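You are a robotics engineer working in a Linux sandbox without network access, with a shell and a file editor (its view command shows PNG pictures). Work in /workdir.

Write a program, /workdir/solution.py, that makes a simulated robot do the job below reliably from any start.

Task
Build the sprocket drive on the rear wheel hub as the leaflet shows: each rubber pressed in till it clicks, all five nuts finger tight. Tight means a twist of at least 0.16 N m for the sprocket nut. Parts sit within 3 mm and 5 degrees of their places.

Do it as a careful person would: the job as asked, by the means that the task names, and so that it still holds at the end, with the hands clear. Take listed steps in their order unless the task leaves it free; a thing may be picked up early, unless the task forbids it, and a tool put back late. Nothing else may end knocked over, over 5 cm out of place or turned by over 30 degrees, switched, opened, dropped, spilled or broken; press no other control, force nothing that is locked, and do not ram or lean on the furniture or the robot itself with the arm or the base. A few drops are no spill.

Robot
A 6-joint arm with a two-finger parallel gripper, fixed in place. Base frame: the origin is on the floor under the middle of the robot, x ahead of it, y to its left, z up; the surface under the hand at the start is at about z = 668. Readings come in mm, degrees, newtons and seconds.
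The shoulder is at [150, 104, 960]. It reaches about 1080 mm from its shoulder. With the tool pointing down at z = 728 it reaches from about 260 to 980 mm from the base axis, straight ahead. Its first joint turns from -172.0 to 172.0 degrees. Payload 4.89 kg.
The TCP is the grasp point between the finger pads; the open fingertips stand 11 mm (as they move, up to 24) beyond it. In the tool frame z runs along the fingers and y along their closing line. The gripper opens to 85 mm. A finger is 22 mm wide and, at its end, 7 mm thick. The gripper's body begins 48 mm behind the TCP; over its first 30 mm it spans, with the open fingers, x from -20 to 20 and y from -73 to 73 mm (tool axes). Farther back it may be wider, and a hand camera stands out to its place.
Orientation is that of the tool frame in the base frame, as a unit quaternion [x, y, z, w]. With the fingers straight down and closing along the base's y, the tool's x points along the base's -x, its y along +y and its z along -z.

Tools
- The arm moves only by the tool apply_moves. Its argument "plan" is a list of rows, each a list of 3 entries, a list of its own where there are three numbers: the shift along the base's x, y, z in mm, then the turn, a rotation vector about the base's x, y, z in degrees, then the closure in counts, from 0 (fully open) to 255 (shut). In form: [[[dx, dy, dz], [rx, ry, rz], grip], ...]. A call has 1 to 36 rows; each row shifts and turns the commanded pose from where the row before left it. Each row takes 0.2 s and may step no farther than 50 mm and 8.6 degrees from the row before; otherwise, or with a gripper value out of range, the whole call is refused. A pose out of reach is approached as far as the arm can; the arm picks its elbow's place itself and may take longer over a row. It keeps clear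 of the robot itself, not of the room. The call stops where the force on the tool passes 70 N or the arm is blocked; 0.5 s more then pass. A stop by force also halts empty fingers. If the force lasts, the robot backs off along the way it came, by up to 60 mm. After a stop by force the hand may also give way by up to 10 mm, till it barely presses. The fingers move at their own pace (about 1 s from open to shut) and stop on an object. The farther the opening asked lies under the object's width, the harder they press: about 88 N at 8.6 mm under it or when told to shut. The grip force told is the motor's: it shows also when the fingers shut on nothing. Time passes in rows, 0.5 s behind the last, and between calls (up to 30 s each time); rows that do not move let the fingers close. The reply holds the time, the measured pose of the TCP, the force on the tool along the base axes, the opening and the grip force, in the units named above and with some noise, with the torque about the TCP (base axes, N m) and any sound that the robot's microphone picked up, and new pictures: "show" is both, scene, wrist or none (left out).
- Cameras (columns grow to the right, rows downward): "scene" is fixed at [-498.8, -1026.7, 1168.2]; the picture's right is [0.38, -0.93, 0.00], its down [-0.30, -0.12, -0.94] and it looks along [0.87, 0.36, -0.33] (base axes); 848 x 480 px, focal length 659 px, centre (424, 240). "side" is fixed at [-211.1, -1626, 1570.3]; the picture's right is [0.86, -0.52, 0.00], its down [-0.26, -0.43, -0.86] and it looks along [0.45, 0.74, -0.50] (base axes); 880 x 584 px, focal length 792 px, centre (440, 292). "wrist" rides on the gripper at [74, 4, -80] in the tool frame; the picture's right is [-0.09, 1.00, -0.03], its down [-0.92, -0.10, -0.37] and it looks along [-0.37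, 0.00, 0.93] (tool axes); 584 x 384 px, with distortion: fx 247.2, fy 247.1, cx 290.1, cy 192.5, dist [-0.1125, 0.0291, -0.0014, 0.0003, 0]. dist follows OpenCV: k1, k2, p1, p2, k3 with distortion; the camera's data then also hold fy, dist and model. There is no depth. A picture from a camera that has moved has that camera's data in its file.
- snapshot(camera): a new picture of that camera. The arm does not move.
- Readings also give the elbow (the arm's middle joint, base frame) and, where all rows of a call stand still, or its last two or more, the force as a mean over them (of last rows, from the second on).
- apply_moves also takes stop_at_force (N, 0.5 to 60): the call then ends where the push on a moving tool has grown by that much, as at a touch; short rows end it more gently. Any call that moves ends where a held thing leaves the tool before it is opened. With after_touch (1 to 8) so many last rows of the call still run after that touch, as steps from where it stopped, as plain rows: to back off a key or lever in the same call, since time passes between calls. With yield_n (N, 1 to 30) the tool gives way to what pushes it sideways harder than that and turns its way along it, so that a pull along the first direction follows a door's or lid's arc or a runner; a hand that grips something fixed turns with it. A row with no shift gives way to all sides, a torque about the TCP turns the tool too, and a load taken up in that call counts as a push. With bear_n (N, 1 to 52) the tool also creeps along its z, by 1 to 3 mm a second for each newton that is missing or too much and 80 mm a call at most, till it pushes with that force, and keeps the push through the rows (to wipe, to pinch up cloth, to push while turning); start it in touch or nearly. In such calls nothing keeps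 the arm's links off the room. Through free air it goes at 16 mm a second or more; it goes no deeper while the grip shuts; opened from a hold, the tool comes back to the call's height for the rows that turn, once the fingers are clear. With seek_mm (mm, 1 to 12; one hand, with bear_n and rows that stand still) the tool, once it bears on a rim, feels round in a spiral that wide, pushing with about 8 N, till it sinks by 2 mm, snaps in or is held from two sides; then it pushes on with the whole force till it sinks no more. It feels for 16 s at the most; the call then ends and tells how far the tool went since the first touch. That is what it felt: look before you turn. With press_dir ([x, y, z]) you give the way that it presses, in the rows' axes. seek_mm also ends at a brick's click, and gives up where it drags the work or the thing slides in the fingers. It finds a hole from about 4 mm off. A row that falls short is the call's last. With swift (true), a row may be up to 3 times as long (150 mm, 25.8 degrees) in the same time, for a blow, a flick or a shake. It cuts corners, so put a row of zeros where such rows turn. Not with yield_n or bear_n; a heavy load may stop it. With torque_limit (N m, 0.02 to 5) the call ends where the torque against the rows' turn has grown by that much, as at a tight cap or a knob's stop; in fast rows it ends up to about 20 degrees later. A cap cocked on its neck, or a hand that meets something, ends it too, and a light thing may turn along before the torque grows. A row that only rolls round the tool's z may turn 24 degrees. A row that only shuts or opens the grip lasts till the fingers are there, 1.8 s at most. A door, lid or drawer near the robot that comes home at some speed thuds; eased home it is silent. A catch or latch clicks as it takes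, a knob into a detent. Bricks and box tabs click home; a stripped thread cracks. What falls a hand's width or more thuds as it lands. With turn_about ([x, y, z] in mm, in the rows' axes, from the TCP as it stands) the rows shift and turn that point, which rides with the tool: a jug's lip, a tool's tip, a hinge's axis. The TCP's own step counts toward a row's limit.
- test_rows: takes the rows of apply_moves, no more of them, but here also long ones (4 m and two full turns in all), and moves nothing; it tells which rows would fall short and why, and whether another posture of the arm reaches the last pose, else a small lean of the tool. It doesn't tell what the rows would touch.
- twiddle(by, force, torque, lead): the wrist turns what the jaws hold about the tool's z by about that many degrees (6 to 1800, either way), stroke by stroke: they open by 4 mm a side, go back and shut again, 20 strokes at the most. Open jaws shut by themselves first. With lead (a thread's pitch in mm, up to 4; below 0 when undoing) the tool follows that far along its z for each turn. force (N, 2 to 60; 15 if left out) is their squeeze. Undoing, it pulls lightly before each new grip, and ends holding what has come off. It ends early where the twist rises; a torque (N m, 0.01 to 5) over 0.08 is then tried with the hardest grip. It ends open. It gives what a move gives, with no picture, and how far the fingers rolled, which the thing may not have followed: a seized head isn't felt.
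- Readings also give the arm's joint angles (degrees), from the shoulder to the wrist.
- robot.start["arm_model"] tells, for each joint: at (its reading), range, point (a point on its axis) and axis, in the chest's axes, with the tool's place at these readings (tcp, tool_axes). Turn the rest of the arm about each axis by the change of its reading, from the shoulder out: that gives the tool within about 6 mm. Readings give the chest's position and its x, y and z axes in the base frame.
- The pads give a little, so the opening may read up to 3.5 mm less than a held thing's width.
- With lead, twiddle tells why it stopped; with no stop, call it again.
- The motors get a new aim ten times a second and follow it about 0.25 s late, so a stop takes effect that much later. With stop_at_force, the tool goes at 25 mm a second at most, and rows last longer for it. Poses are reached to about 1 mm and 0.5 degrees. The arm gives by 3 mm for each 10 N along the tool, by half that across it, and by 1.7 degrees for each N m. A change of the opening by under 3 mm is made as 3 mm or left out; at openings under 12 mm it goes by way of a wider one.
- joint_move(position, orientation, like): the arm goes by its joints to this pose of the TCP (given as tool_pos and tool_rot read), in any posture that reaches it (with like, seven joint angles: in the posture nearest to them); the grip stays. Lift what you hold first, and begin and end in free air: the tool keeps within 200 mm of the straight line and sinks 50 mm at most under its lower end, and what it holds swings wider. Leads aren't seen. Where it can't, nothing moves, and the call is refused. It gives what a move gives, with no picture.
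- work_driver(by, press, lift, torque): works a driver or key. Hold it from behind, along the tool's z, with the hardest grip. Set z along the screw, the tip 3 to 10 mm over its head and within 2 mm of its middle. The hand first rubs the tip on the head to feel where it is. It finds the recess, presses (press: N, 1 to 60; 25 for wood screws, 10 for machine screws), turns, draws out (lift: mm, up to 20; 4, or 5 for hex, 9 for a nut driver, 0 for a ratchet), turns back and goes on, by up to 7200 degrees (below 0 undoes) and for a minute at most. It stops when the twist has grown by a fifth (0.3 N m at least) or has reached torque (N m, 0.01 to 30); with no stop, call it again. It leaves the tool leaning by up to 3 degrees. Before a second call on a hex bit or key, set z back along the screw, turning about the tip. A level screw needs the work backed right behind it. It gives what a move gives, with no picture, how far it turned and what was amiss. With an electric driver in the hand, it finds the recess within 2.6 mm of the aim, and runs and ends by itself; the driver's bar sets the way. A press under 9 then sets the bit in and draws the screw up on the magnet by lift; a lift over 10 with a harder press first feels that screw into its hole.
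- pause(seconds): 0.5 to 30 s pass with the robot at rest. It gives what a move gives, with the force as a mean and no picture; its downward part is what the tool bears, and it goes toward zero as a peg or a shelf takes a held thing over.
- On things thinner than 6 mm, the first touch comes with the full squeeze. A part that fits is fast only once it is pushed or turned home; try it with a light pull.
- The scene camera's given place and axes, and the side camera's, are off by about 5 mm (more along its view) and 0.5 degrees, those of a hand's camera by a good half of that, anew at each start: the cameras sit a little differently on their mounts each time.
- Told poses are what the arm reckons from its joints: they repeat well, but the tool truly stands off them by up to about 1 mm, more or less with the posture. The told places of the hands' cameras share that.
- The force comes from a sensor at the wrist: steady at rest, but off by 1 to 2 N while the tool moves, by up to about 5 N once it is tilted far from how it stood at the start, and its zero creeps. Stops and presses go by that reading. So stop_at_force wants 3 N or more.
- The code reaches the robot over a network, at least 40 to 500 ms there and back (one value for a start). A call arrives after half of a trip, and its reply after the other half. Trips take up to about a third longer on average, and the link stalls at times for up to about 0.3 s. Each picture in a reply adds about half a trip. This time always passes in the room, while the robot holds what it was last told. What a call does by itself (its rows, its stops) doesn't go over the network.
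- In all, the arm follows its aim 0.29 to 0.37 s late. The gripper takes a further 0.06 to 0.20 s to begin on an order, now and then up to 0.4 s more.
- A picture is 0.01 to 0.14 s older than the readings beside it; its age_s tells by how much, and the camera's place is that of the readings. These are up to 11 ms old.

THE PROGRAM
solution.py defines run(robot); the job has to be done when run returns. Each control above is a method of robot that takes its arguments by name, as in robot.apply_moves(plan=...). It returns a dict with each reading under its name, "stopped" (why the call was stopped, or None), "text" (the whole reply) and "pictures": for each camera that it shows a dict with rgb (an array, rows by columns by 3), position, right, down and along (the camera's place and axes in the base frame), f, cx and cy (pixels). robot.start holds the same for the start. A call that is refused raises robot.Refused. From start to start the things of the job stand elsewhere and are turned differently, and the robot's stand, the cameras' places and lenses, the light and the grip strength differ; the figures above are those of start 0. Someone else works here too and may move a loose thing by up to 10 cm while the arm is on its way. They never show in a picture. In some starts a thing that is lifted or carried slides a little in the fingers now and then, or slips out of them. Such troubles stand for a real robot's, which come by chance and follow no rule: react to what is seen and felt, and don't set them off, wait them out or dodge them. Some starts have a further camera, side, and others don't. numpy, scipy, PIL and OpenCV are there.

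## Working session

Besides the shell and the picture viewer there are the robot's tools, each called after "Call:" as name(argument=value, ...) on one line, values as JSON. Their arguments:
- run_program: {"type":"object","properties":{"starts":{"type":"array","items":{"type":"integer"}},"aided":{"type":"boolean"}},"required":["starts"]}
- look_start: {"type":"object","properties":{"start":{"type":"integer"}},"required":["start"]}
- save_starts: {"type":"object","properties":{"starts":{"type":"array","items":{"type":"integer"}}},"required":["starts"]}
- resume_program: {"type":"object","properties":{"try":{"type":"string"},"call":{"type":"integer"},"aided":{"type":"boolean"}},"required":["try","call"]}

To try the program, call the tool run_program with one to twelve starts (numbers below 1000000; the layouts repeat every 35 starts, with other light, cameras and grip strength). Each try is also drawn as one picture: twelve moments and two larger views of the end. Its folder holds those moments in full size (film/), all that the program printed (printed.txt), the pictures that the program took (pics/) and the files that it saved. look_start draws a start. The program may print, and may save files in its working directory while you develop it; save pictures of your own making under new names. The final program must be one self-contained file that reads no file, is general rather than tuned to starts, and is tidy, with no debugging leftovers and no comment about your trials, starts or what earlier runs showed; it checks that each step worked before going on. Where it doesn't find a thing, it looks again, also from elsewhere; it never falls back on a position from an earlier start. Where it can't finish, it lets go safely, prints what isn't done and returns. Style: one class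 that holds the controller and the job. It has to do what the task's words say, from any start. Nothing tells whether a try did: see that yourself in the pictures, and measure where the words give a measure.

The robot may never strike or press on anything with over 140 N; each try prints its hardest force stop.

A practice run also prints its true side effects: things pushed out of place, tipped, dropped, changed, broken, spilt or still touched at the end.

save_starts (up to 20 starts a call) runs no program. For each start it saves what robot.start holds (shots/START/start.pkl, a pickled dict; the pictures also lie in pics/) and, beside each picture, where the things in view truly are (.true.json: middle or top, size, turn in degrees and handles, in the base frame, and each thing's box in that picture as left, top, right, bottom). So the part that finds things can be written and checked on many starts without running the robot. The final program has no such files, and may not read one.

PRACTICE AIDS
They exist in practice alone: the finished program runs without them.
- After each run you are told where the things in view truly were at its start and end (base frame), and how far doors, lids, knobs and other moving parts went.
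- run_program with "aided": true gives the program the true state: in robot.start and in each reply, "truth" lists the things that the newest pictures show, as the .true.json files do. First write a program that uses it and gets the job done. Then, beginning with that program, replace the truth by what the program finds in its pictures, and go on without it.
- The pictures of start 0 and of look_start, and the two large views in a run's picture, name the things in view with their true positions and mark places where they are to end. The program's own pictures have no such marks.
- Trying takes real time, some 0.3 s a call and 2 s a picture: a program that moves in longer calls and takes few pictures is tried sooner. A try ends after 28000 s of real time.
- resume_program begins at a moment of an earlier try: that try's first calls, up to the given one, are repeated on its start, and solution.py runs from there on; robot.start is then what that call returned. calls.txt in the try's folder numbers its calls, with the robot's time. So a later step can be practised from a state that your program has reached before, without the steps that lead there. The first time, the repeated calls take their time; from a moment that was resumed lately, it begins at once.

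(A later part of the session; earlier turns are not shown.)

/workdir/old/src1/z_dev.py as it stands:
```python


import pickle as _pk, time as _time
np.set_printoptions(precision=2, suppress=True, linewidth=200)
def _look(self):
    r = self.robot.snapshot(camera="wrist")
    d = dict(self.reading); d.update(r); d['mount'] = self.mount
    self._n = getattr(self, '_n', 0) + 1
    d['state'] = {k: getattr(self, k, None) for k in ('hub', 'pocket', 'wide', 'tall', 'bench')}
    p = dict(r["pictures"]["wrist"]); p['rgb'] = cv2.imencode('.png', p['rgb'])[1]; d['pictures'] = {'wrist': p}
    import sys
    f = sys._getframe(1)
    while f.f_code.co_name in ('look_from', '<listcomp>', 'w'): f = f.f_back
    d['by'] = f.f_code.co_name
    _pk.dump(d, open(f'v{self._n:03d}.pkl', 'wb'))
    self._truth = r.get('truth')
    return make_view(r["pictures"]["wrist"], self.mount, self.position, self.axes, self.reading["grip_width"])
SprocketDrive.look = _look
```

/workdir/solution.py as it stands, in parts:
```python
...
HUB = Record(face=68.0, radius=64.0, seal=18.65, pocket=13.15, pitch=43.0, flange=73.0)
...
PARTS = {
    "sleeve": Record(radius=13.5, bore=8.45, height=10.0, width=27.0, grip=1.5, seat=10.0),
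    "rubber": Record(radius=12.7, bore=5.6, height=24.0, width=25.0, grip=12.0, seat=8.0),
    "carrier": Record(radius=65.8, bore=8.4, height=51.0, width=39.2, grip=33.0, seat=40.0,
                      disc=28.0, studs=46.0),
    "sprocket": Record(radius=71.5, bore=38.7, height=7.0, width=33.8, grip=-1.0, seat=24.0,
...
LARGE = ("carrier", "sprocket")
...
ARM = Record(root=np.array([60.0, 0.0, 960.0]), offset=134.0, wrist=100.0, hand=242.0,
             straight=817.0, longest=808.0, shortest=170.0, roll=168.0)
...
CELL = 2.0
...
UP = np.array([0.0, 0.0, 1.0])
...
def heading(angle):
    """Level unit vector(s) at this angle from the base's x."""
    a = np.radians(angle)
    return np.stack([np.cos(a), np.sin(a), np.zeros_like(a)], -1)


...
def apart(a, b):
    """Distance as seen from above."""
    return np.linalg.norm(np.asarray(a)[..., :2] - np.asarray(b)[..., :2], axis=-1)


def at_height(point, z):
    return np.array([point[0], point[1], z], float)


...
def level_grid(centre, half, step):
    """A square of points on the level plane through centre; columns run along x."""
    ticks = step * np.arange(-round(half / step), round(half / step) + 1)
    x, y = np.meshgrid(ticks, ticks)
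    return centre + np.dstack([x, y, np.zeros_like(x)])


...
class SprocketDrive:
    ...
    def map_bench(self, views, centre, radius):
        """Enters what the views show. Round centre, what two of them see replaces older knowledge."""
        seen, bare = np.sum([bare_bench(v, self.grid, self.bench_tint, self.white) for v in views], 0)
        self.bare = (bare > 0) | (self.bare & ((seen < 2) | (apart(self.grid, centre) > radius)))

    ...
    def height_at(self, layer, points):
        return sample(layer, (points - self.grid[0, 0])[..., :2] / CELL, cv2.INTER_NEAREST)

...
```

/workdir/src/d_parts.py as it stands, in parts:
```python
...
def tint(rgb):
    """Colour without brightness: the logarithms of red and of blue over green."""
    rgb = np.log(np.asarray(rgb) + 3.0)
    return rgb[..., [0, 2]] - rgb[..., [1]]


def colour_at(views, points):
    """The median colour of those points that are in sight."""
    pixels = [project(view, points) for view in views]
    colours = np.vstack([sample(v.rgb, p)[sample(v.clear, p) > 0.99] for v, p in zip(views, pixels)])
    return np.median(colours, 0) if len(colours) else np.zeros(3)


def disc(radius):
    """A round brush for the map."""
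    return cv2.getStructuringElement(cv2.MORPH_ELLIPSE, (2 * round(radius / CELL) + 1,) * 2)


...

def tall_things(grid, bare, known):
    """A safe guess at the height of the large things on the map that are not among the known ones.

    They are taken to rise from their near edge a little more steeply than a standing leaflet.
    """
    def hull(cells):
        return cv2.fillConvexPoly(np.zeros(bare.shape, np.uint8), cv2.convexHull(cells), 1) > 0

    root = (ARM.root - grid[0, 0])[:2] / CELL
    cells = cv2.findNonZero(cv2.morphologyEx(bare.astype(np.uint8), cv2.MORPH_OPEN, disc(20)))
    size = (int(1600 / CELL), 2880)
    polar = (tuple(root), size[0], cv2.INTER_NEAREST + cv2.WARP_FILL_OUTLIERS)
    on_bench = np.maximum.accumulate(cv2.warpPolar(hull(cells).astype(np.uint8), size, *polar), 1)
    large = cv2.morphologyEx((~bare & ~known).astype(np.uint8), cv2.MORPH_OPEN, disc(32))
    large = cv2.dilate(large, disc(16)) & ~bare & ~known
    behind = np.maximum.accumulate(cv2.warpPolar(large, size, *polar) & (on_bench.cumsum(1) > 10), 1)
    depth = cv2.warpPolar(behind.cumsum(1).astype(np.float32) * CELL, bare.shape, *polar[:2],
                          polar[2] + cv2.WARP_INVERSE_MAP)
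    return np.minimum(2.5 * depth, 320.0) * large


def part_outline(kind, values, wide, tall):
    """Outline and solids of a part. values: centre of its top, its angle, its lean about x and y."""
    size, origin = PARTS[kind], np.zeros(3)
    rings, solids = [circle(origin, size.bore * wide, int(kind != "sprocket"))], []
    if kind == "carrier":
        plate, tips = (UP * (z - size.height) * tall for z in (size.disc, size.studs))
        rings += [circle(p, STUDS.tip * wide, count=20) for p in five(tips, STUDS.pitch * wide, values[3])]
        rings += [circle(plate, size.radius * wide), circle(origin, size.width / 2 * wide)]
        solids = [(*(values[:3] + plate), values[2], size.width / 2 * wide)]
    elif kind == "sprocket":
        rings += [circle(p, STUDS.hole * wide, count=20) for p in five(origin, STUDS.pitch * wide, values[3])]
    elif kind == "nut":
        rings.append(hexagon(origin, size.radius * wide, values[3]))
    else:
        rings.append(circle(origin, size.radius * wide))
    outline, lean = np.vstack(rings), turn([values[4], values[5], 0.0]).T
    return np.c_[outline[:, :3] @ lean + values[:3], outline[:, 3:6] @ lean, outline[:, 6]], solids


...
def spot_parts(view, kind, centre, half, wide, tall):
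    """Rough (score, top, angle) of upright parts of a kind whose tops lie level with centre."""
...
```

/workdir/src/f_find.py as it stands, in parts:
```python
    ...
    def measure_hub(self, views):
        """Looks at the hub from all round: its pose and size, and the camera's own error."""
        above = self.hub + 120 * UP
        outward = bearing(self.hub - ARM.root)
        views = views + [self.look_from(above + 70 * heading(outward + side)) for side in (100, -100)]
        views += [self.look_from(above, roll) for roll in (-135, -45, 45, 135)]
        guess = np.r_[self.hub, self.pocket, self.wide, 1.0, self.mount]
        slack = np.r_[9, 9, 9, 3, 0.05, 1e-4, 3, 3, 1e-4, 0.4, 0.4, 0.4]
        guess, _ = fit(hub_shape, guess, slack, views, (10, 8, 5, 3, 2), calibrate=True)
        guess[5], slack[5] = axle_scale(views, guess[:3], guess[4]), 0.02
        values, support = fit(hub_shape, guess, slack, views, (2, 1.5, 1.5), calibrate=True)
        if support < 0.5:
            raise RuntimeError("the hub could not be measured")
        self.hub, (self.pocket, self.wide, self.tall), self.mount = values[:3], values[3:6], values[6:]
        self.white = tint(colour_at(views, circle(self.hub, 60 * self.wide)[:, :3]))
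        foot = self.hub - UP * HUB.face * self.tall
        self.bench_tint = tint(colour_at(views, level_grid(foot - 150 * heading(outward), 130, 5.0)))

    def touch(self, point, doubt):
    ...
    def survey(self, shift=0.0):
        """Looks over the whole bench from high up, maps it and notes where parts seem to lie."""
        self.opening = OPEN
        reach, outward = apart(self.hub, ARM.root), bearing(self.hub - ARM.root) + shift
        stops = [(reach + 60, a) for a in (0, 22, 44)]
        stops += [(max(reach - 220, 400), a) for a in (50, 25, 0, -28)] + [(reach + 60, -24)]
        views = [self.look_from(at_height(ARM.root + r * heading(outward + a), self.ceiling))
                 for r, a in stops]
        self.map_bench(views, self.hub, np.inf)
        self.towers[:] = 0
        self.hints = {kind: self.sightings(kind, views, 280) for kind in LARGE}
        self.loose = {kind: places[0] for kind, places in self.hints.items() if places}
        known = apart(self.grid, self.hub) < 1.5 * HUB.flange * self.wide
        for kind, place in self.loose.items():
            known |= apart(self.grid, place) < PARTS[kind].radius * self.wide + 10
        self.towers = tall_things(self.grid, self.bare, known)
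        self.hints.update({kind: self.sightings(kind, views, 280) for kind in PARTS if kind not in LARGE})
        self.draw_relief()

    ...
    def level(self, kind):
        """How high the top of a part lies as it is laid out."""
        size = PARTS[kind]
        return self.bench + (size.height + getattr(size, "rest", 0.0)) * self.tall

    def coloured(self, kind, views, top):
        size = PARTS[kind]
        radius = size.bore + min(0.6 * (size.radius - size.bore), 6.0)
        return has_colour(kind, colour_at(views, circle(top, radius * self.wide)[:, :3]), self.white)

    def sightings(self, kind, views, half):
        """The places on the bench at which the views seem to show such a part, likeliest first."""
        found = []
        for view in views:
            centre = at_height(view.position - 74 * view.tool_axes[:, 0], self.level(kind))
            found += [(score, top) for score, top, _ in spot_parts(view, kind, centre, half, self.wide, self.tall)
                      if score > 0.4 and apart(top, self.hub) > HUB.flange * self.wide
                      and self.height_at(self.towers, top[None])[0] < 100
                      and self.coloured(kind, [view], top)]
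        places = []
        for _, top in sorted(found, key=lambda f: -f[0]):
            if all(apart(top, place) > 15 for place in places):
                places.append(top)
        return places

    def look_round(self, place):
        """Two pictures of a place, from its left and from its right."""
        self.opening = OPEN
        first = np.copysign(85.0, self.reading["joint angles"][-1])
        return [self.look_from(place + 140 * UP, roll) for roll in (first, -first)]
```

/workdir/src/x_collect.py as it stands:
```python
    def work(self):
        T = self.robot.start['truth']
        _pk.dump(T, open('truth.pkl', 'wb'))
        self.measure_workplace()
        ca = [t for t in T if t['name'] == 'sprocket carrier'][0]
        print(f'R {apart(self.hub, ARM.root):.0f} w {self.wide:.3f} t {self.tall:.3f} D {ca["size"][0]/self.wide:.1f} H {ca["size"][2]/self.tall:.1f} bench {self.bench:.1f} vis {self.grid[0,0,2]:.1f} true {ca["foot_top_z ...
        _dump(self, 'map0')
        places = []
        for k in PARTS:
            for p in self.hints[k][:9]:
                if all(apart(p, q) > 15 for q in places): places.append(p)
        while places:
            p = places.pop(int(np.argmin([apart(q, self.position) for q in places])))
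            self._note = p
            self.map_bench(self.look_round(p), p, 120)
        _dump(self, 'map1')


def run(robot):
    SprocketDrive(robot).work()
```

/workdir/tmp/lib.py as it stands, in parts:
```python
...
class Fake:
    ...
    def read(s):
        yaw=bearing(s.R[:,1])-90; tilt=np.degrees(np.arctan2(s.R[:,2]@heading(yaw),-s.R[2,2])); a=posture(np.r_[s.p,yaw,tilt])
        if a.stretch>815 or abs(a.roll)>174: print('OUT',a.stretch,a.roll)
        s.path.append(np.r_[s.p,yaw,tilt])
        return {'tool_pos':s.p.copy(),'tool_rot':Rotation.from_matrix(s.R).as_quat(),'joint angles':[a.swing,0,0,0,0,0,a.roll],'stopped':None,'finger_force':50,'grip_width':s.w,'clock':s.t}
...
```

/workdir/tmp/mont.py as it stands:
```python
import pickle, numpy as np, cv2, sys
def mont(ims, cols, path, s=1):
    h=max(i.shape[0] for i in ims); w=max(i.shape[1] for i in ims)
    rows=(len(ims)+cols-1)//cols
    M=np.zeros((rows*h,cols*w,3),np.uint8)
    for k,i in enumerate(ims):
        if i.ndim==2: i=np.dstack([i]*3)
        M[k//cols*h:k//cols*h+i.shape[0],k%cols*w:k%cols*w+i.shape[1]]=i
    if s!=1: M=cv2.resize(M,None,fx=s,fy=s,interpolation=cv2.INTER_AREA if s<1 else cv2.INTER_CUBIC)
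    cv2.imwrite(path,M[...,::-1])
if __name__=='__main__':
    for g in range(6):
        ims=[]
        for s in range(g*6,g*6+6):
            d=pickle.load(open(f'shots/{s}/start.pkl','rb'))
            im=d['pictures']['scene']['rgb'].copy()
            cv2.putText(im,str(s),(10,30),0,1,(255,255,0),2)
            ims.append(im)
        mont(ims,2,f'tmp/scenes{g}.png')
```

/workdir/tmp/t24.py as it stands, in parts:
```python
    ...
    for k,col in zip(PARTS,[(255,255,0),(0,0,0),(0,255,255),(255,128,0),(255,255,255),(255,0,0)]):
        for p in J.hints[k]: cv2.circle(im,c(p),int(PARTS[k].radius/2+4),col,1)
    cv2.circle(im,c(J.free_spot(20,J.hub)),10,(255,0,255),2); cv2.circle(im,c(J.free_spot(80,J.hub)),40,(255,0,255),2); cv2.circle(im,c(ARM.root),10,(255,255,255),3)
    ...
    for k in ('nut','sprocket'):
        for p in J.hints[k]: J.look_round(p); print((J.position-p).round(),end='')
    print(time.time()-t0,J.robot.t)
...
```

View /workdir/tmp/m.png

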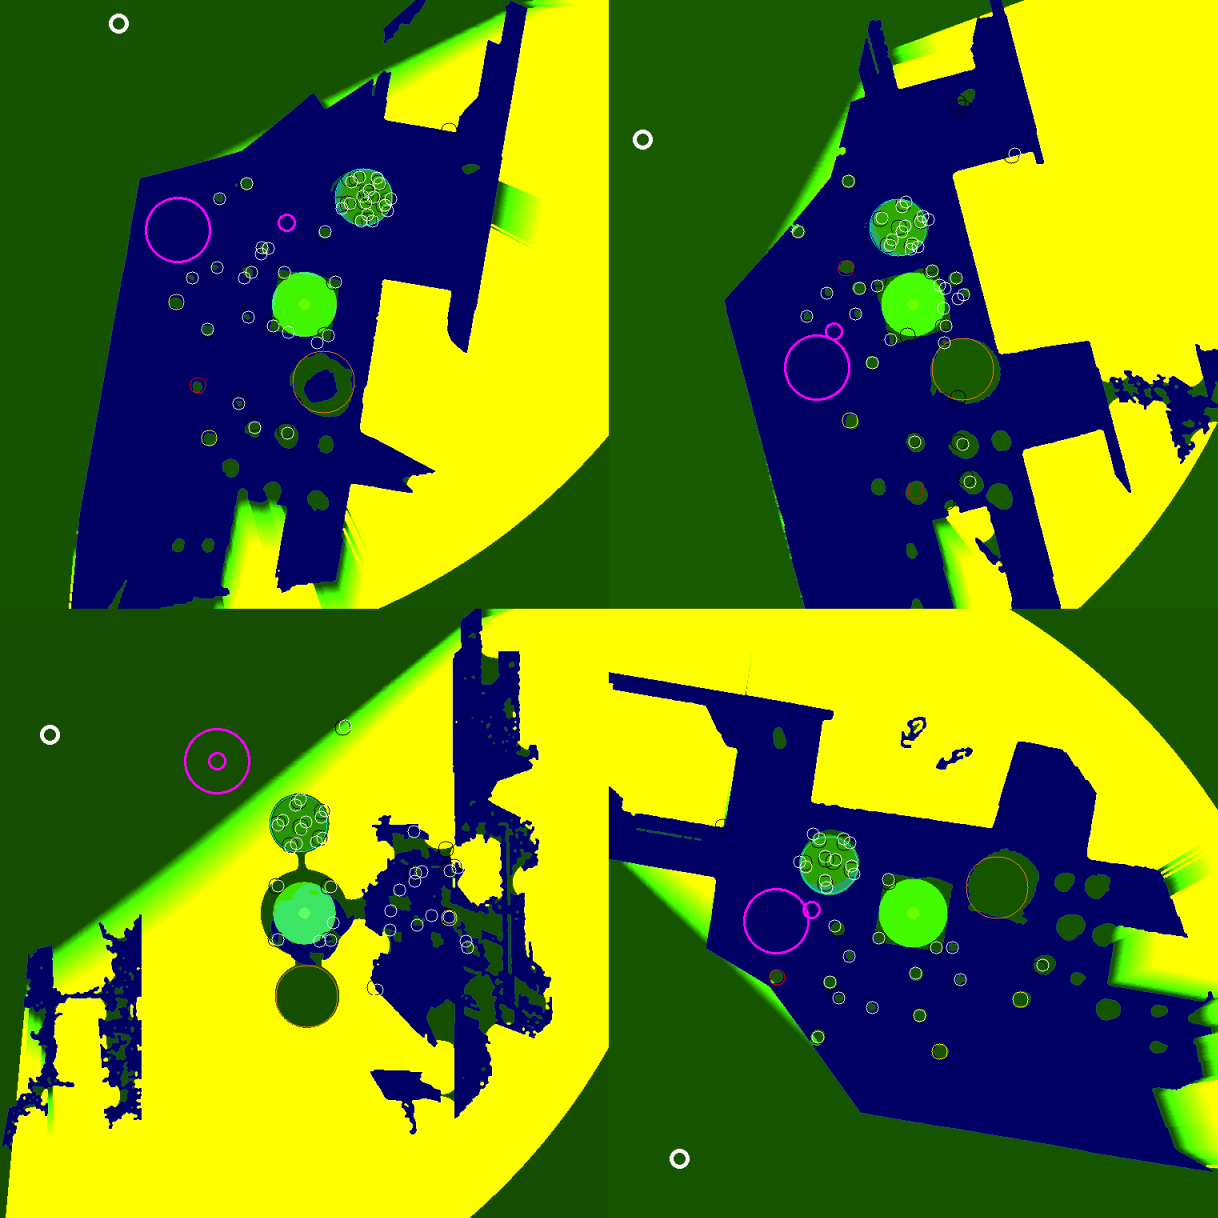

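```bash
cd /workdir/src; python3 - <<'E'
s=open('d_parts.py').read()
a=s.index('def tall_things'); b=s.index('def part_outline')
s=s[:a]+'''def tall_things(grid, bare, known):
    """A safe guess at the height of the large things on the map that are not among the known ones.

    Seen from the robot, they are taken to rise a little more steeply than a standing leaflet.
    """
    def polar(cells, size, way=0):
        root = tuple((ARM.root - grid[0, 0])[:2] / CELL)
        return cv2.warpPolar(cells.astype(np.float32), size, root, 900, cv2.WARP_FILL_OUTLIERS + way)

    other = (~bare & ~known).astype(np.uint8)
    large = cv2.dilate(cv2.morphologyEx(other, cv2.MORPH_OPEN, disc(32)), disc(16)) & other
    open_bench = cv2.findNonZero(cv2.morphologyEx(bare.astype(np.uint8), cv2.MORPH_OPEN, disc(20)))
    if open_bench is None:
        raise RuntimeError("the bench was not made out")
    bench = cv2.fillConvexPoly(np.zeros_like(other), cv2.convexHull(open_bench), 1)
    rays = polar(large, (900, 2880)) * (polar(bench, (900, 2880)).cumsum(1) > 0)
    passed = rays.cumsum(1)
    depth = passed - np.maximum.accumulate(passed * (rays == 0), 1)
    return np.minimum(2.5 * CELL * polar(depth, bare.shape, cv2.WARP_INVERSE_MAP), 310.0)


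'''+s[b:]
open('d_parts.py','w').write(s)
s=open('f_find.py').read()
s=s.replace('''        foot = self.hub - UP * HUB.face * self.tall
        self.bench_tint = tint(colour_at(views, level_grid(foot - 150 * heading(outward), 130, 5.0)))
''','')
s=s.replace('''        self.map_bench(views, self.hub, np.inf)
''','''        before_hub = (abs(apart(self.grid, self.hub) - 200) < 70) & (apart(self.grid, ARM.root) < reach)
        self.bench_tint = tint(colour_at(views, self.grid[before_hub][::7]))
        self.map_bench(views, self.hub, np.inf)
''')
a=s.index('    def sightings'); b=s.index('    def look_round')
s=s[:a]+'''    def may_lie_at(self, kind, top):
        taken = [(self.hub, HUB.flange)]
        taken += [(place, PARTS[k].radius) for k, place in self.loose.items() if kind not in LARGE]
        return (all(apart(top, centre) > radius * self.wide for centre, radius in taken)
                and self.height_at(self.towers, top[None])[0] < 100)

    def sightings(self, kind, views, half):
        """The places on the bench at which the views seem to show such a part, likeliest first."""
        found = []
        for view in views:
            centre = at_height(view.position - 74 * view.tool_axes[:, 0], self.level(kind))
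            found += [(score, top) for score, top, _ in spot_parts(view, kind, centre, half, self.wide, self.tall)
                      if score > 0.4 and self.may_lie_at(kind, top) and self.coloured(kind, [view], top)]

        def likelihood(top):
            scores = sorted(score for score, other in found if apart(top, other) < 2.5)
            return scores[-1] + 0.3 * sum(scores[-2:-1])

        places = []
        for top in sorted((top for _, top in found), key=likelihood, reverse=True):
            if all(apart(top, place) > 15 for place in places):
                places.append(top)
        return places

'''+s[b:]
open('f_find.py','w').write(s)
E
sed -i 's/self.hints\[k\]\[:9\]/self.hints[k][:8]/' x_collect.py
cat > ../mk.sh <<'E'
#!/bin/bash
# usage: mk.sh [extra files...]
cd /workdir/src; cat [a-w]_*.py "$@" > ../solution.py; python3 -m py_compile ../solution.py; wc -l ../solution.py
E
chmod +x ../mk.sh; ../mk.sh x_collect.py z_dev.py; cd ../tmp; sed -i "s/for p in J.hints\[k\]: J.look_round/for p in J.hints[k][:5]: J.look_round/; s/for p in J.hints\[k\]: cv2/for p in J.hints[k][:5]: cv2/" t24.py; python3 t24.py
```

```text
835 ../solution.py
006_start0 [ 5.06  1.99 -5.54 -0.36  0.13 -0.23] 0.7260834014717906
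relief 0.08232545852661133
7.634889602661133 25.99999999999995 {'carrier': 1, 'sprocket': 1, 'sleeve': 2, 'rubber': 19, 'nut': 24, 'spacer': 1}
[  0.   0. 140.][  0.   0. 140.][  0.   0. 140.][  0.   0. 140.][  0.   0. 140.][-62. 109. 140.]0.596123456954956 83.20000000000057
006_start7 [-1.1  -3.44  2.66  0.09  0.08  0.09] 0.8229942100909843
relief 0.05771589279174805
7.4439098834991455 25.99999999999995 {'carrier': 1, 'sprocket': 1, 'sleeve': 1, 'rubber': 28, 'nut': 26, 'spacer': 2}
[  0.   0. 159.][  0.  -0. 140.][  0.   0. 140.][  0.   0. 140.][  0.   0. 140.][-69.  49. 140.]1.0041382312774658 84.20000000000059
006_start20 [ 4.39 -1.24 -8.78 -0.28 -0.02 -0.1 ] 0.839740995548361
relief 0.06769514083862305
8.514162063598633 25.99999999999995 {'carrier': 1, 'sprocket': 1, 'sleeve': 4, 'rubber': 23, 'nut': 26, 'spacer': 3}
[  0.   0. 140.][  0.   0. 140.][-106.   83.  140.][  0.   0. 140.][  0.   0. 140.][-10.  11. 140.]0.6385986804962158 82.60000000000056
006_start34 [ 3.67 -0.41 -7.01  0.11  0.45  0.01] 0.9081214109926169
relief 0.05634880065917969
7.478414535522461 24.799999999999955 {'carrier': 1, 'sprocket': 1, 'sleeve': 2, 'rubber': 16, 'nut': 18, 'spacer': 1}
[  0.   0. 140.][  0.   0. 140.][  0.   0. 174.][  0.   0. 140.][  0.   0. 140.][-129. -110.  140.]0.5617077350616455 82.80000000000057
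```

View /workdir/tmp/m.png

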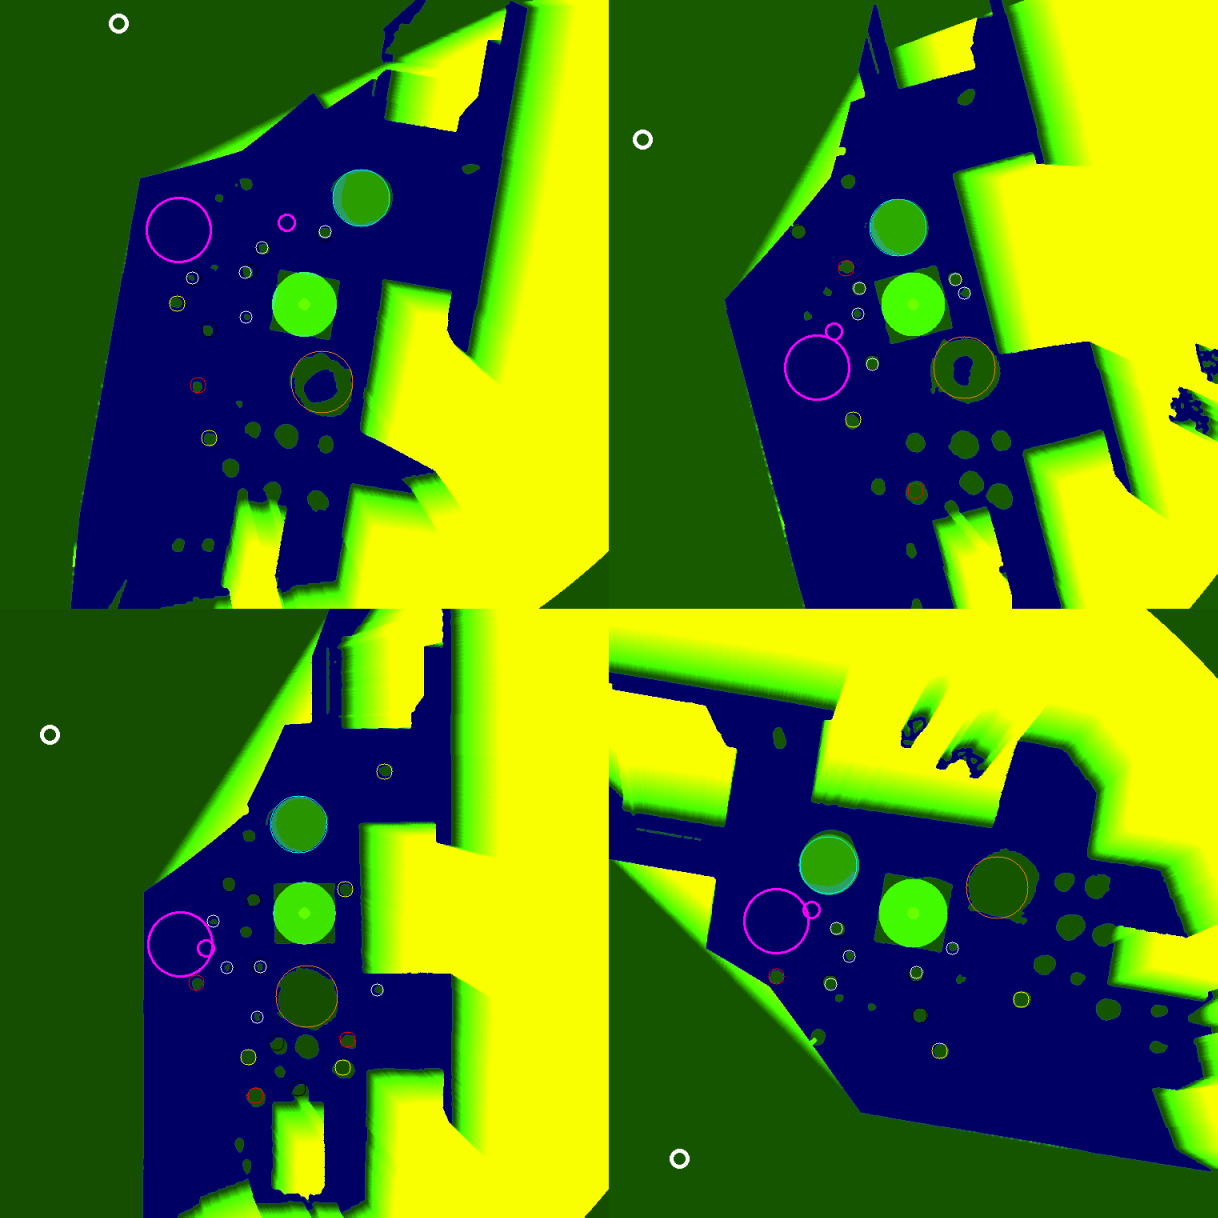

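Call:
run_program(starts=[0,7,20,34,11,24,28,31], aided=true)

```text
start 0: the program ran to its end; ended at 300 s after 124 calls; force stops 0; side effects: none; picture: runs/011_start0/film.png
truly, at the start (base frame, mm): distance sleeve middle [207.0, -698.0, 673.0], turned -126.0 degrees; sprocket carrier middle [669.0, -439.0, 693.0], turned -74.0 degrees; rear sprocket middle [567.0, -895.0, 686.0], turned -111.0 degrees; wheel spacer middle [259.0, -903.0, 675.0], turned 136.0 degrees; cush rubber middle [381.0, -404.0, 680.0], turned 138.0 degrees; cush rubber middle [384.0, -623.0, 680.0], turned 77.0 degrees; cush rubber middle [424.0, -565.0, 680.0], turned -52.0 degrees; cush rubber middle [576.0, -526.0, 680.0], turned -135.0 degrees; cush rubber middle [285.0, -766.0, 680.0], turned -174.0 degrees; sprocket nut middle [381.0, -733.0, 674.0], turned 155.0 degrees; sprocket nut middle [245.0, -637.0, 674.0], turned -159.0 degrees; sprocket nut middle [363.0, -945.0, 674.0], turned 41.0 degrees; sprocket nut middle [315.0, -439.0, 674.0], turned 140.0 degrees; sprocket nut middle [303.0, -612.0, 674.0], turned -50.0 degrees; cylinder head leaflet middle [546.0, -11.0, 790.0], turned 123.0 degrees; knurled cover nut middle [769.0, -227.0, 783.0], turned 80.0 degrees
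truly, at the end (base frame, mm): distance sleeve middle [207.0, -698.0, 673.0], turned -126.0 degrees; sprocket carrier middle [669.0, -439.0, 693.0], turned -74.0 degrees; rear sprocket middle [567.0, -895.0, 686.0], turned -111.0 degrees; wheel spacer middle [259.0, -903.0, 675.0], turned 136.0 degrees; cush rubber middle [381.0, -404.0, 680.0], turned 138.0 degrees; cush rubber middle [384.0, -623.0, 680.0], turned 77.0 degrees; cush rubber middle [424.0, -565.0, 680.0], turned -52.0 degrees; cush rubber middle [576.0, -526.0, 680.0], turned -135.0 degrees; cush rubber middle [285.0, -766.0, 680.0], turned -174.0 degrees; sprocket nut middle [381.0, -733.0, 674.0], turned 155.0 degrees; sprocket nut middle [245.0, -637.0, 674.0], turned -159.0 degrees; sprocket nut middle [363.0, -945.0, 674.0], turned 41.0 degrees; sprocket nut middle [315.0, -439.0, 674.0], turned 140.0 degrees; sprocket nut middle [303.0, -612.0, 674.0], turned -50.0 degrees; knurled cover nut middle [858.0, -243.0, 783.0], turned 80.0 degrees; knurled cover nut middle [769.0, -227.0, 783.0], turned 80.0 degrees
R 842 w 1.022 t 0.968 D 132.1 H 50.6 bench 669.0 vis 668.2 true 668.0 [ 1.68  1.87  1.92 -0.13  0.08 -0.14] {'carrier': 1, 'sprocket': 1, 'sleeve': 2, 'rubber': 32, 'nut': 36, 'spacer': 2} 100.5

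start 7: the program ran to its end; ended at 260 s after 107 calls; force stops 0; side effects: none; picture: runs/011_start7/film.png
truly, at the start (base frame, mm): distance sleeve middle [583.0, -706.0, 722.0], turned -56.0 degrees; sprocket carrier middle [700.0, -219.0, 744.0], turned 177.0 degrees; rear sprocket middle [866.0, -573.0, 735.0], turned 17.0 degrees; wheel spacer middle [571.0, -318.0, 724.0], turned -27.0 degrees; cush rubber middle [448.0, -230.0, 730.0], turned -105.0 degrees; cush rubber middle [598.0, -372.0, 730.0], turned 70.0 degrees; cush rubber middle [839.0, -349.0, 730.0], turned -55.0 degrees; cush rubber middle [573.0, -105.0, 730.0], turned -4.0 degrees; cush rubber middle [632.0, -557.0, 730.0], turned -84.0 degrees; sprocket nut middle [522.0, -380.0, 722.0], turned -62.0 degrees; sprocket nut middle [596.0, -435.0, 722.0], turned -176.0 degrees; sprocket nut middle [558.0, -29.0, 722.0], turned 28.0 degrees; sprocket nut middle [471.0, -440.0, 722.0], turned 60.0 degrees; sprocket nut middle [868.0, -384.0, 722.0], turned 82.0 degrees
truly, at the end (base frame, mm): distance sleeve middle [583.0, -706.0, 722.0], turned -56.0 degrees; sprocket carrier middle [700.0, -219.0, 744.0], turned 177.0 degrees; rear sprocket middle [866.0, -573.0, 735.0], turned 17.0 degrees; wheel spacer middle [571.0, -318.0, 724.0], turned -27.0 degrees; cush rubber middle [448.0, -230.0, 730.0], turned -105.0 degrees; cush rubber middle [598.0, -372.0, 730.0], turned 70.0 degrees; cush rubber middle [839.0, -349.0, 730.0], turned -55.0 degrees; cush rubber middle [573.0, -105.0, 730.0], turned -4.0 degrees; cush rubber middle [632.0, -557.0, 730.0], turned -84.0 degrees; sprocket nut middle [522.0, -380.0, 722.0], turned -62.0 degrees; sprocket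 nut middle [596.0, -435.0, 722.0], turned -176.0 degrees; sprocket nut middle [558.0, -29.0, 722.0], turned 28.0 degrees; sprocket nut middle [471.0, -440.0, 722.0], turned 60.0 degrees; sprocket nut middle [868.0, -384.0, 722.0], turned 82.0 degrees; fourth output gear middle [743.0, -760.0, 722.0], turned -48.0 degrees; second input gear middle [649.0, -870.0, 722.0], turned -132.0 degrees
R 791 w 1.068 t 1.103 D 132.0 H 51.7 bench 716.7 vis 717.2 true 716.0 [ 1.85 -3.68 -5.23 -0.13  0.1   0.15] {'carrier': 1, 'sprocket': 1, 'sleeve': 1, 'rubber': 28, 'nut': 30, 'spacer': 2} 106.4

start 20: the program ran to its end; ended at 349 s after 126 calls; force stops 0; side effects: none; picture: runs/011_start20/film.png
truly, at the start (base frame, mm): distance sleeve middle [797.0, -388.0, 725.0], turned 37.0 degrees; sprocket carrier middle [681.0, -225.0, 744.0], turned -96.0 degrees; rear sprocket middle [700.0, -653.0, 737.0], turned -112.0 degrees; wheel spacer middle [428.0, -621.0, 727.0], turned 127.0 degrees; cush rubber middle [557.0, -254.0, 732.0], turned 22.0 degrees; cush rubber middle [506.0, -371.0, 732.0], turned 50.0 degrees; cush rubber middle [549.0, -493.0, 732.0], turned 99.0 degrees; cush rubber middle [567.0, -413.0, 732.0], turned 138.0 degrees; cush rubber middle [541.0, -189.0, 732.0], turned 124.0 degrees; sprocket nut middle [583.0, -581.0, 726.0], turned 136.0 degrees; sprocket nut middle [875.0, -638.0, 726.0], turned -73.0 degrees; sprocket nut middle [468.0, -465.0, 726.0], turned -123.0 degrees; sprocket nut middle [503.0, -582.0, 726.0], turned 177.0 degrees; sprocket nut middle [576.0, -705.0, 726.0], turned -34.0 degrees; knurled cover nut middle [831.0, 38.0, 830.0], turned 90.0 degrees
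truly, at the end (base frame, mm): distance sleeve middle [797.0, -388.0, 725.0], turned 37.0 degrees; sprocket carrier middle [681.0, -225.0, 744.0], turned -96.0 degrees; rear sprocket middle [700.0, -653.0, 737.0], turned -112.0 degrees; wheel spacer middle [428.0, -621.0, 727.0], turned 127.0 degrees; cush rubber middle [557.0, -254.0, 732.0], turned 22.0 degrees; cush rubber middle [506.0, -371.0, 732.0], turned 50.0 degrees; cush rubber middle [549.0, -493.0, 732.0], turned 99.0 degrees; cush rubber middle [567.0, -413.0, 732.0], turned 138.0 degrees; cush rubber middle [541.0, -189.0, 732.0], turned 124.0 degrees; sprocket nut middle [583.0, -581.0, 726.0], turned 136.0 degrees; sprocket nut middle [875.0, -638.0, 726.0], turned -73.0 degrees; sprocket nut middle [468.0, -465.0, 726.0], turned -123.0 degrees; sprocket nut middle [503.0, -582.0, 726.0], turned 177.0 degrees; sprocket nut middle [576.0, -705.0, 726.0], turned -34.0 degrees; cam cover middle [831.0, 124.0, 799.0], turned 90.0 degrees; cam cover middle [917.0, 124.0, 799.0], turned 90.0 degrees
R 777 w 0.997 t 0.920 D 132.4 H 51.1 bench 720.7 vis 719.8 true 721.0 [ 2.55 -0.94 -3.28 -0.19 -0.09  0.02] {'carrier': 1, 'sprocket': 1, 'sleeve': 4, 'rubber': 27, 'nut': 36, 'spacer': 3} 117.5

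start 34: the program ran to its end; ended at 291 s after 107 calls; force stops 0; side effects: none; picture: runs/011_start34/film.png
truly, at the start (base frame, mm): distance sleeve middle [712.0, 268.0, 821.0], turned 40.0 degrees; sprocket carrier middle [433.0, 732.0, 842.0], turned -80.0 degrees; rear sprocket middle [854.0, 678.0, 832.0], turned -128.0 degrees; wheel spacer middle [301.0, 455.0, 823.0], turned -86.0 degrees; cush rubber middle [455.0, 574.0, 828.0], turned -50.0 degrees; cush rubber middle [406.0, 306.0, 828.0], turned -103.0 degrees; cush rubber middle [660.0, 358.0, 828.0], turned 158.0 degrees; cush rubber middle [650.0, 460.0, 828.0], turned 112.0 degrees; cush rubber middle [435.0, 440.0, 828.0], turned -145.0 degrees; sprocket nut middle [742.0, 527.0, 821.0], turned 91.0 degrees; sprocket nut middle [761.0, 448.0, 821.0], turned 129.0 degrees; sprocket nut middle [458.0, 402.0, 821.0], turned 128.0 degrees; sprocket nut middle [541.0, 378.0, 821.0], turned 141.0 degrees; sprocket nut middle [485.0, 506.0, 821.0], turned -35.0 degrees
truly, at the end (base frame, mm): distance sleeve middle [712.0, 268.0, 821.0], turned 40.0 degrees; sprocket carrier middle [433.0, 732.0, 842.0], turned -80.0 degrees; rear sprocket middle [854.0, 678.0, 832.0], turned -128.0 degrees; wheel spacer middle [301.0, 455.0, 823.0], turned -86.0 degrees; cush rubber middle [455.0, 574.0, 828.0], turned -50.0 degrees; cush rubber middle [406.0, 306.0, 828.0], turned -103.0 degrees; cush rubber middle [660.0, 358.0, 828.0], turned 158.0 degrees; cush rubber middle [650.0, 460.0, 828.0], turned 112.0 degrees; cush rubber middle [435.0, 440.0, 828.0], turned -145.0 degrees; sprocket nut middle [742.0, 527.0, 821.0], turned 91.0 degrees; sprocket nut middle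 [761.0, 448.0, 821.0], turned 129.0 degrees; sprocket nut middle [458.0, 402.0, 821.0], turned 128.0 degrees; sprocket nut middle [541.0, 378.0, 821.0], turned 141.0 degrees; sprocket nut middle [485.0, 506.0, 821.0], turned -35.0 degrees
R 845 w 1.115 t 1.026 D 131.8 H 50.7 bench 815.5 vis 814.8 true 815.0 [ 3.13 -0.4  -6.18  0.14  0.45 -0.07] {'carrier': 1, 'sprocket': 1, 'sleeve': 2, 'rubber': 20, 'nut': 27, 'spacer': 1} 118.8

start 11: the program ran to its end; ended at 334 s after 128 calls; force stops 0; side effects: none; picture: runs/011_start11/film.png
truly, at the start (base frame, mm): distance sleeve middle [516.0, 461.0, 785.0], turned 28.0 degrees; sprocket carrier middle [512.0, 835.0, 809.0], turned -123.0 degrees; rear sprocket middle [714.0, 457.0, 798.0], turned 118.0 degrees; wheel spacer middle [392.0, 559.0, 788.0], turned -43.0 degrees; cush rubber middle [323.0, 562.0, 793.0], turned -16.0 degrees; cush rubber middle [527.0, 528.0, 793.0], turned -130.0 degrees; cush rubber middle [633.0, 340.0, 793.0], turned -143.0 degrees; cush rubber middle [415.0, 477.0, 793.0], turned 167.0 degrees; cush rubber middle [329.0, 759.0, 793.0], turned 71.0 degrees; sprocket nut middle [407.0, 422.0, 786.0], turned 50.0 degrees; sprocket nut middle [398.0, 626.0, 786.0], turned -63.0 degrees; sprocket nut middle [536.0, 342.0, 786.0], turned -47.0 degrees; sprocket nut middle [820.0, 390.0, 786.0], turned -53.0 degrees; sprocket nut middle [454.0, 434.0, 786.0], turned -172.0 degrees
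truly, at the end (base frame, mm): distance sleeve middle [516.0, 461.0, 785.0], turned 28.0 degrees; sprocket carrier middle [512.0, 835.0, 809.0], turned -123.0 degrees; rear sprocket middle [714.0, 457.0, 798.0], turned 118.0 degrees; wheel spacer middle [392.0, 559.0, 788.0], turned -43.0 degrees; cush rubber middle [323.0, 562.0, 793.0], turned -16.0 degrees; cush rubber middle [527.0, 528.0, 793.0], turned -130.0 degrees; cush rubber middle [633.0, 340.0, 793.0], turned -143.0 degrees; cush rubber middle [415.0, 477.0, 793.0], turned 167.0 degrees; cush rubber middle [329.0, 759.0, 793.0], turned 71.0 degrees; sprocket nut middle [407.0, 422.0, 786.0], turned 50.0 degrees; sprocket nut middle [398.0, 626.0, 786.0], turned -63.0 degrees; sprocket nut middle [536.0, 342.0, 786.0], turned -47.0 degrees; sprocket nut middle [820.0, 390.0, 786.0], turned -53.0 degrees; sprocket nut middle [454.0, 434.0, 786.0], turned -172.0 degrees; knurled cover nut middle [429.0, 1085.0, 913.0], turned 128.0 degrees; cylinder head leaflet middle [97.0, 1072.0, 931.0], turned 128.0 degrees
R 798 w 1.031 t 1.152 D 131.9 H 51.2 bench 779.7 vis 780.0 true 779.0 [ 1.32 -2.29  1.28 -0.23  0.29 -0.24] {'carrier': 1, 'sprocket': 1, 'sleeve': 4, 'rubber': 25, 'nut': 26, 'spacer': 3} 107.8

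start 24: the program ran to its end; ended at 336 s after 134 calls; force stops 0; side effects: none; picture: runs/011_start24/film.png
truly, at the start (base frame, mm): distance sleeve middle [668.0, -650.0, 737.0], turned 105.0 degrees; sprocket carrier middle [751.0, -220.0, 758.0], turned -49.0 degrees; rear sprocket middle [864.0, -627.0, 751.0], turned -33.0 degrees; wheel spacer middle [574.0, -689.0, 739.0], turned 15.0 degrees; cush rubber middle [598.0, -298.0, 744.0], turned -5.0 degrees; cush rubber middle [724.0, -337.0, 744.0], turned -70.0 degrees; cush rubber middle [698.0, -371.0, 744.0], turned 112.0 degrees; cush rubber middle [380.0, -372.0, 744.0], turned -160.0 degrees; cush rubber middle [551.0, -584.0, 744.0], turned 28.0 degrees; sprocket nut middle [573.0, -422.0, 738.0], turned -152.0 degrees; sprocket nut middle [641.0, -720.0, 738.0], turned -20.0 degrees; sprocket nut middle [599.0, -459.0, 738.0], turned 7.0 degrees; sprocket nut middle [898.0, -421.0, 738.0], turned -45.0 degrees; sprocket nut middle [692.0, -621.0, 738.0], turned -81.0 degrees
truly, at the end (base frame, mm): distance sleeve middle [668.0, -650.0, 737.0], turned 105.0 degrees; sprocket carrier middle [751.0, -220.0, 758.0], turned -49.0 degrees; rear sprocket middle [864.0, -627.0, 751.0], turned -33.0 degrees; wheel spacer middle [574.0, -689.0, 739.0], turned 15.0 degrees; cush rubber middle [598.0, -298.0, 744.0], turned -5.0 degrees; cush rubber middle [724.0, -337.0, 744.0], turned -70.0 degrees; cush rubber middle [698.0, -371.0, 744.0], turned 112.0 degrees; cush rubber middle [380.0, -372.0, 744.0], turned -160.0 degrees; cush rubber middle [551.0, -584.0, 744.0], turned 28.0 degrees; sprocket nut middle [573.0, -422.0, 738.0], turned -152.0 degrees; sprocket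 nut middle [641.0, -720.0, 738.0], turned -20.0 degrees; sprocket nut middle [599.0, -459.0, 738.0], turned 7.0 degrees; sprocket nut middle [898.0, -421.0, 738.0], turned -45.0 degrees; sprocket nut middle [692.0, -621.0, 738.0], turned -81.0 degrees; cam cover middle [820.0, 88.0, 810.0], turned 100.0 degrees; cam cover middle [904.0, 103.0, 810.0], turned 100.0 degrees
R 846 w 0.932 t 1.038 D 132.0 H 51.0 bench 732.6 vis 732.7 true 732.0 [-0.18 -0.59 -2.01  0.13  0.27 -0.14] {'carrier': 1, 'sprocket': 1, 'sleeve': 6, 'rubber': 25, 'nut': 31, 'spacer': 3} 125.2

start 28: the program ran to its end; ended at 321 s after 117 calls; force stops 0; side effects: none; picture: runs/011_start28/film.png
truly, at the start (base frame, mm): distance sleeve middle [487.0, -675.0, 851.0], turned -57.0 degrees; sprocket carrier middle [745.0, -82.0, 874.0], turned 157.0 degrees; rear sprocket middle [861.0, -614.0, 864.0], turned -21.0 degrees; wheel spacer middle [534.0, -284.0, 853.0], turned 168.0 degrees; cush rubber middle [786.0, -280.0, 858.0], turned -48.0 degrees; cush rubber middle [428.0, -143.0, 858.0], turned 133.0 degrees; cush rubber middle [699.0, -241.0, 858.0], turned -113.0 degrees; cush rubber middle [613.0, -358.0, 858.0], turned 0.0 degrees; cush rubber middle [641.0, -225.0, 858.0], turned -2.0 degrees; sprocket nut middle [638.0, -445.0, 851.0], turned -165.0 degrees; sprocket nut middle [675.0, -537.0, 851.0], turned 100.0 degrees; sprocket nut middle [709.0, -628.0, 851.0], turned -148.0 degrees; sprocket nut middle [636.0, -563.0, 851.0], turned -12.0 degrees; sprocket nut middle [554.0, -503.0, 851.0], turned -36.0 degrees
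truly, at the end (base frame, mm): distance sleeve middle [487.0, -675.0, 851.0], turned -57.0 degrees; sprocket carrier middle [745.0, -82.0, 874.0], turned 157.0 degrees; rear sprocket middle [861.0, -614.0, 864.0], turned -21.0 degrees; wheel spacer middle [534.0, -284.0, 853.0], turned 168.0 degrees; cush rubber middle [786.0, -280.0, 858.0], turned -48.0 degrees; cush rubber middle [428.0, -143.0, 858.0], turned 133.0 degrees; cush rubber middle [699.0, -241.0, 858.0], turned -113.0 degrees; cush rubber middle [613.0, -358.0, 858.0], turned 0.0 degrees; cush rubber middle [641.0, -225.0, 858.0], turned -2.0 degrees; sprocket nut middle [638.0, -445.0, 851.0], turned -165.0 degrees; sprocket nut middle [675.0, -537.0, 851.0], turned 100.0 degrees; sprocket nut middle [709.0, -628.0, 851.0], turned -148.0 degrees; sprocket nut middle [636.0, -563.0, 851.0], turned -12.0 degrees; sprocket nut middle [554.0, -503.0, 851.0], turned -36.0 degrees; fourth output gear middle [701.0, -714.0, 852.0], turned -27.0 degrees; second input gear middle [658.0, -837.0, 852.0], turned -118.0 degrees
R 803 w 1.006 t 1.131 D 132.2 H 51.3 bench 845.5 vis 845.2 true 845.0 [-0.43 -0.27 -1.41 -0.05 -0.09  0.08] {'carrier': 1, 'sprocket': 1, 'sleeve': 2, 'rubber': 22, 'nut': 24, 'spacer': 2} 109.7

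start 31: the program ran to its end; ended at 273 s after 112 calls; force stops 0; side effects: none; picture: runs/011_start31/film.png
truly, at the start (base frame, mm): distance sleeve middle [651.0, 465.0, 806.0], turned 131.0 degrees; sprocket carrier middle [438.0, 660.0, 829.0], turned 114.0 degrees; rear sprocket middle [824.0, 496.0, 820.0], turned 102.0 degrees; wheel spacer middle [513.0, 361.0, 808.0], turned 62.0 degrees; cush rubber middle [581.0, 452.0, 814.0], turned -45.0 degrees; cush rubber middle [336.0, 506.0, 814.0], turned -15.0 degrees; cush rubber middle [439.0, 505.0, 814.0], turned 12.0 degrees; cush rubber middle [435.0, 422.0, 814.0], turned 138.0 degrees; cush rubber middle [391.0, 513.0, 814.0], turned -113.0 degrees; sprocket nut middle [822.0, 258.0, 806.0], turned 178.0 degrees; sprocket nut middle [501.0, 476.0, 806.0], turned 123.0 degrees; sprocket nut middle [725.0, 703.0, 806.0], turned -114.0 degrees; sprocket nut middle [744.0, 615.0, 806.0], turned -93.0 degrees; sprocket nut middle [607.0, 372.0, 806.0], turned -130.0 degrees
truly, at the end (base frame, mm): distance sleeve middle [651.0, 465.0, 806.0], turned 131.0 degrees; sprocket carrier middle [438.0, 660.0, 829.0], turned 114.0 degrees; rear sprocket middle [824.0, 496.0, 820.0], turned 102.0 degrees; wheel spacer middle [513.0, 361.0, 808.0], turned 62.0 degrees; cush rubber middle [581.0, 452.0, 814.0], turned -45.0 degrees; cush rubber middle [336.0, 506.0, 814.0], turned -15.0 degrees; cush rubber middle [439.0, 505.0, 814.0], turned 12.0 degrees; cush rubber middle [435.0, 422.0, 814.0], turned 138.0 degrees; cush rubber middle [391.0, 513.0, 814.0], turned -113.0 degrees; sprocket nut middle [822.0, 258.0, 806.0], turned 178.0 degrees; sprocket nut middle [501.0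, 476.0, 806.0], turned 123.0 degrees; sprocket nut middle [725.0, 703.0, 806.0], turned -114.0 degrees; sprocket nut middle [744.0, 615.0, 806.0], turned -93.0 degrees; sprocket nut middle [607.0, 372.0, 806.0], turned -130.0 degrees; second input gear middle [878.0, 381.0, 807.0], turned -64.0 degrees; sprocket rest middle [836.0, 517.0, 808.0], turned -27.0 degrees
R 810 w 1.064 t 1.141 D 132.5 H 50.8 bench 800.5 vis 801.0 true 800.0 [ 3.44  2.16 -2.06 -0.22 -0.08 -0.27] {'carrier': 1, 'sprocket': 1, 'sleeve': 2, 'rubber': 21, 'nut': 26, 'spacer': 2} 97.9
```

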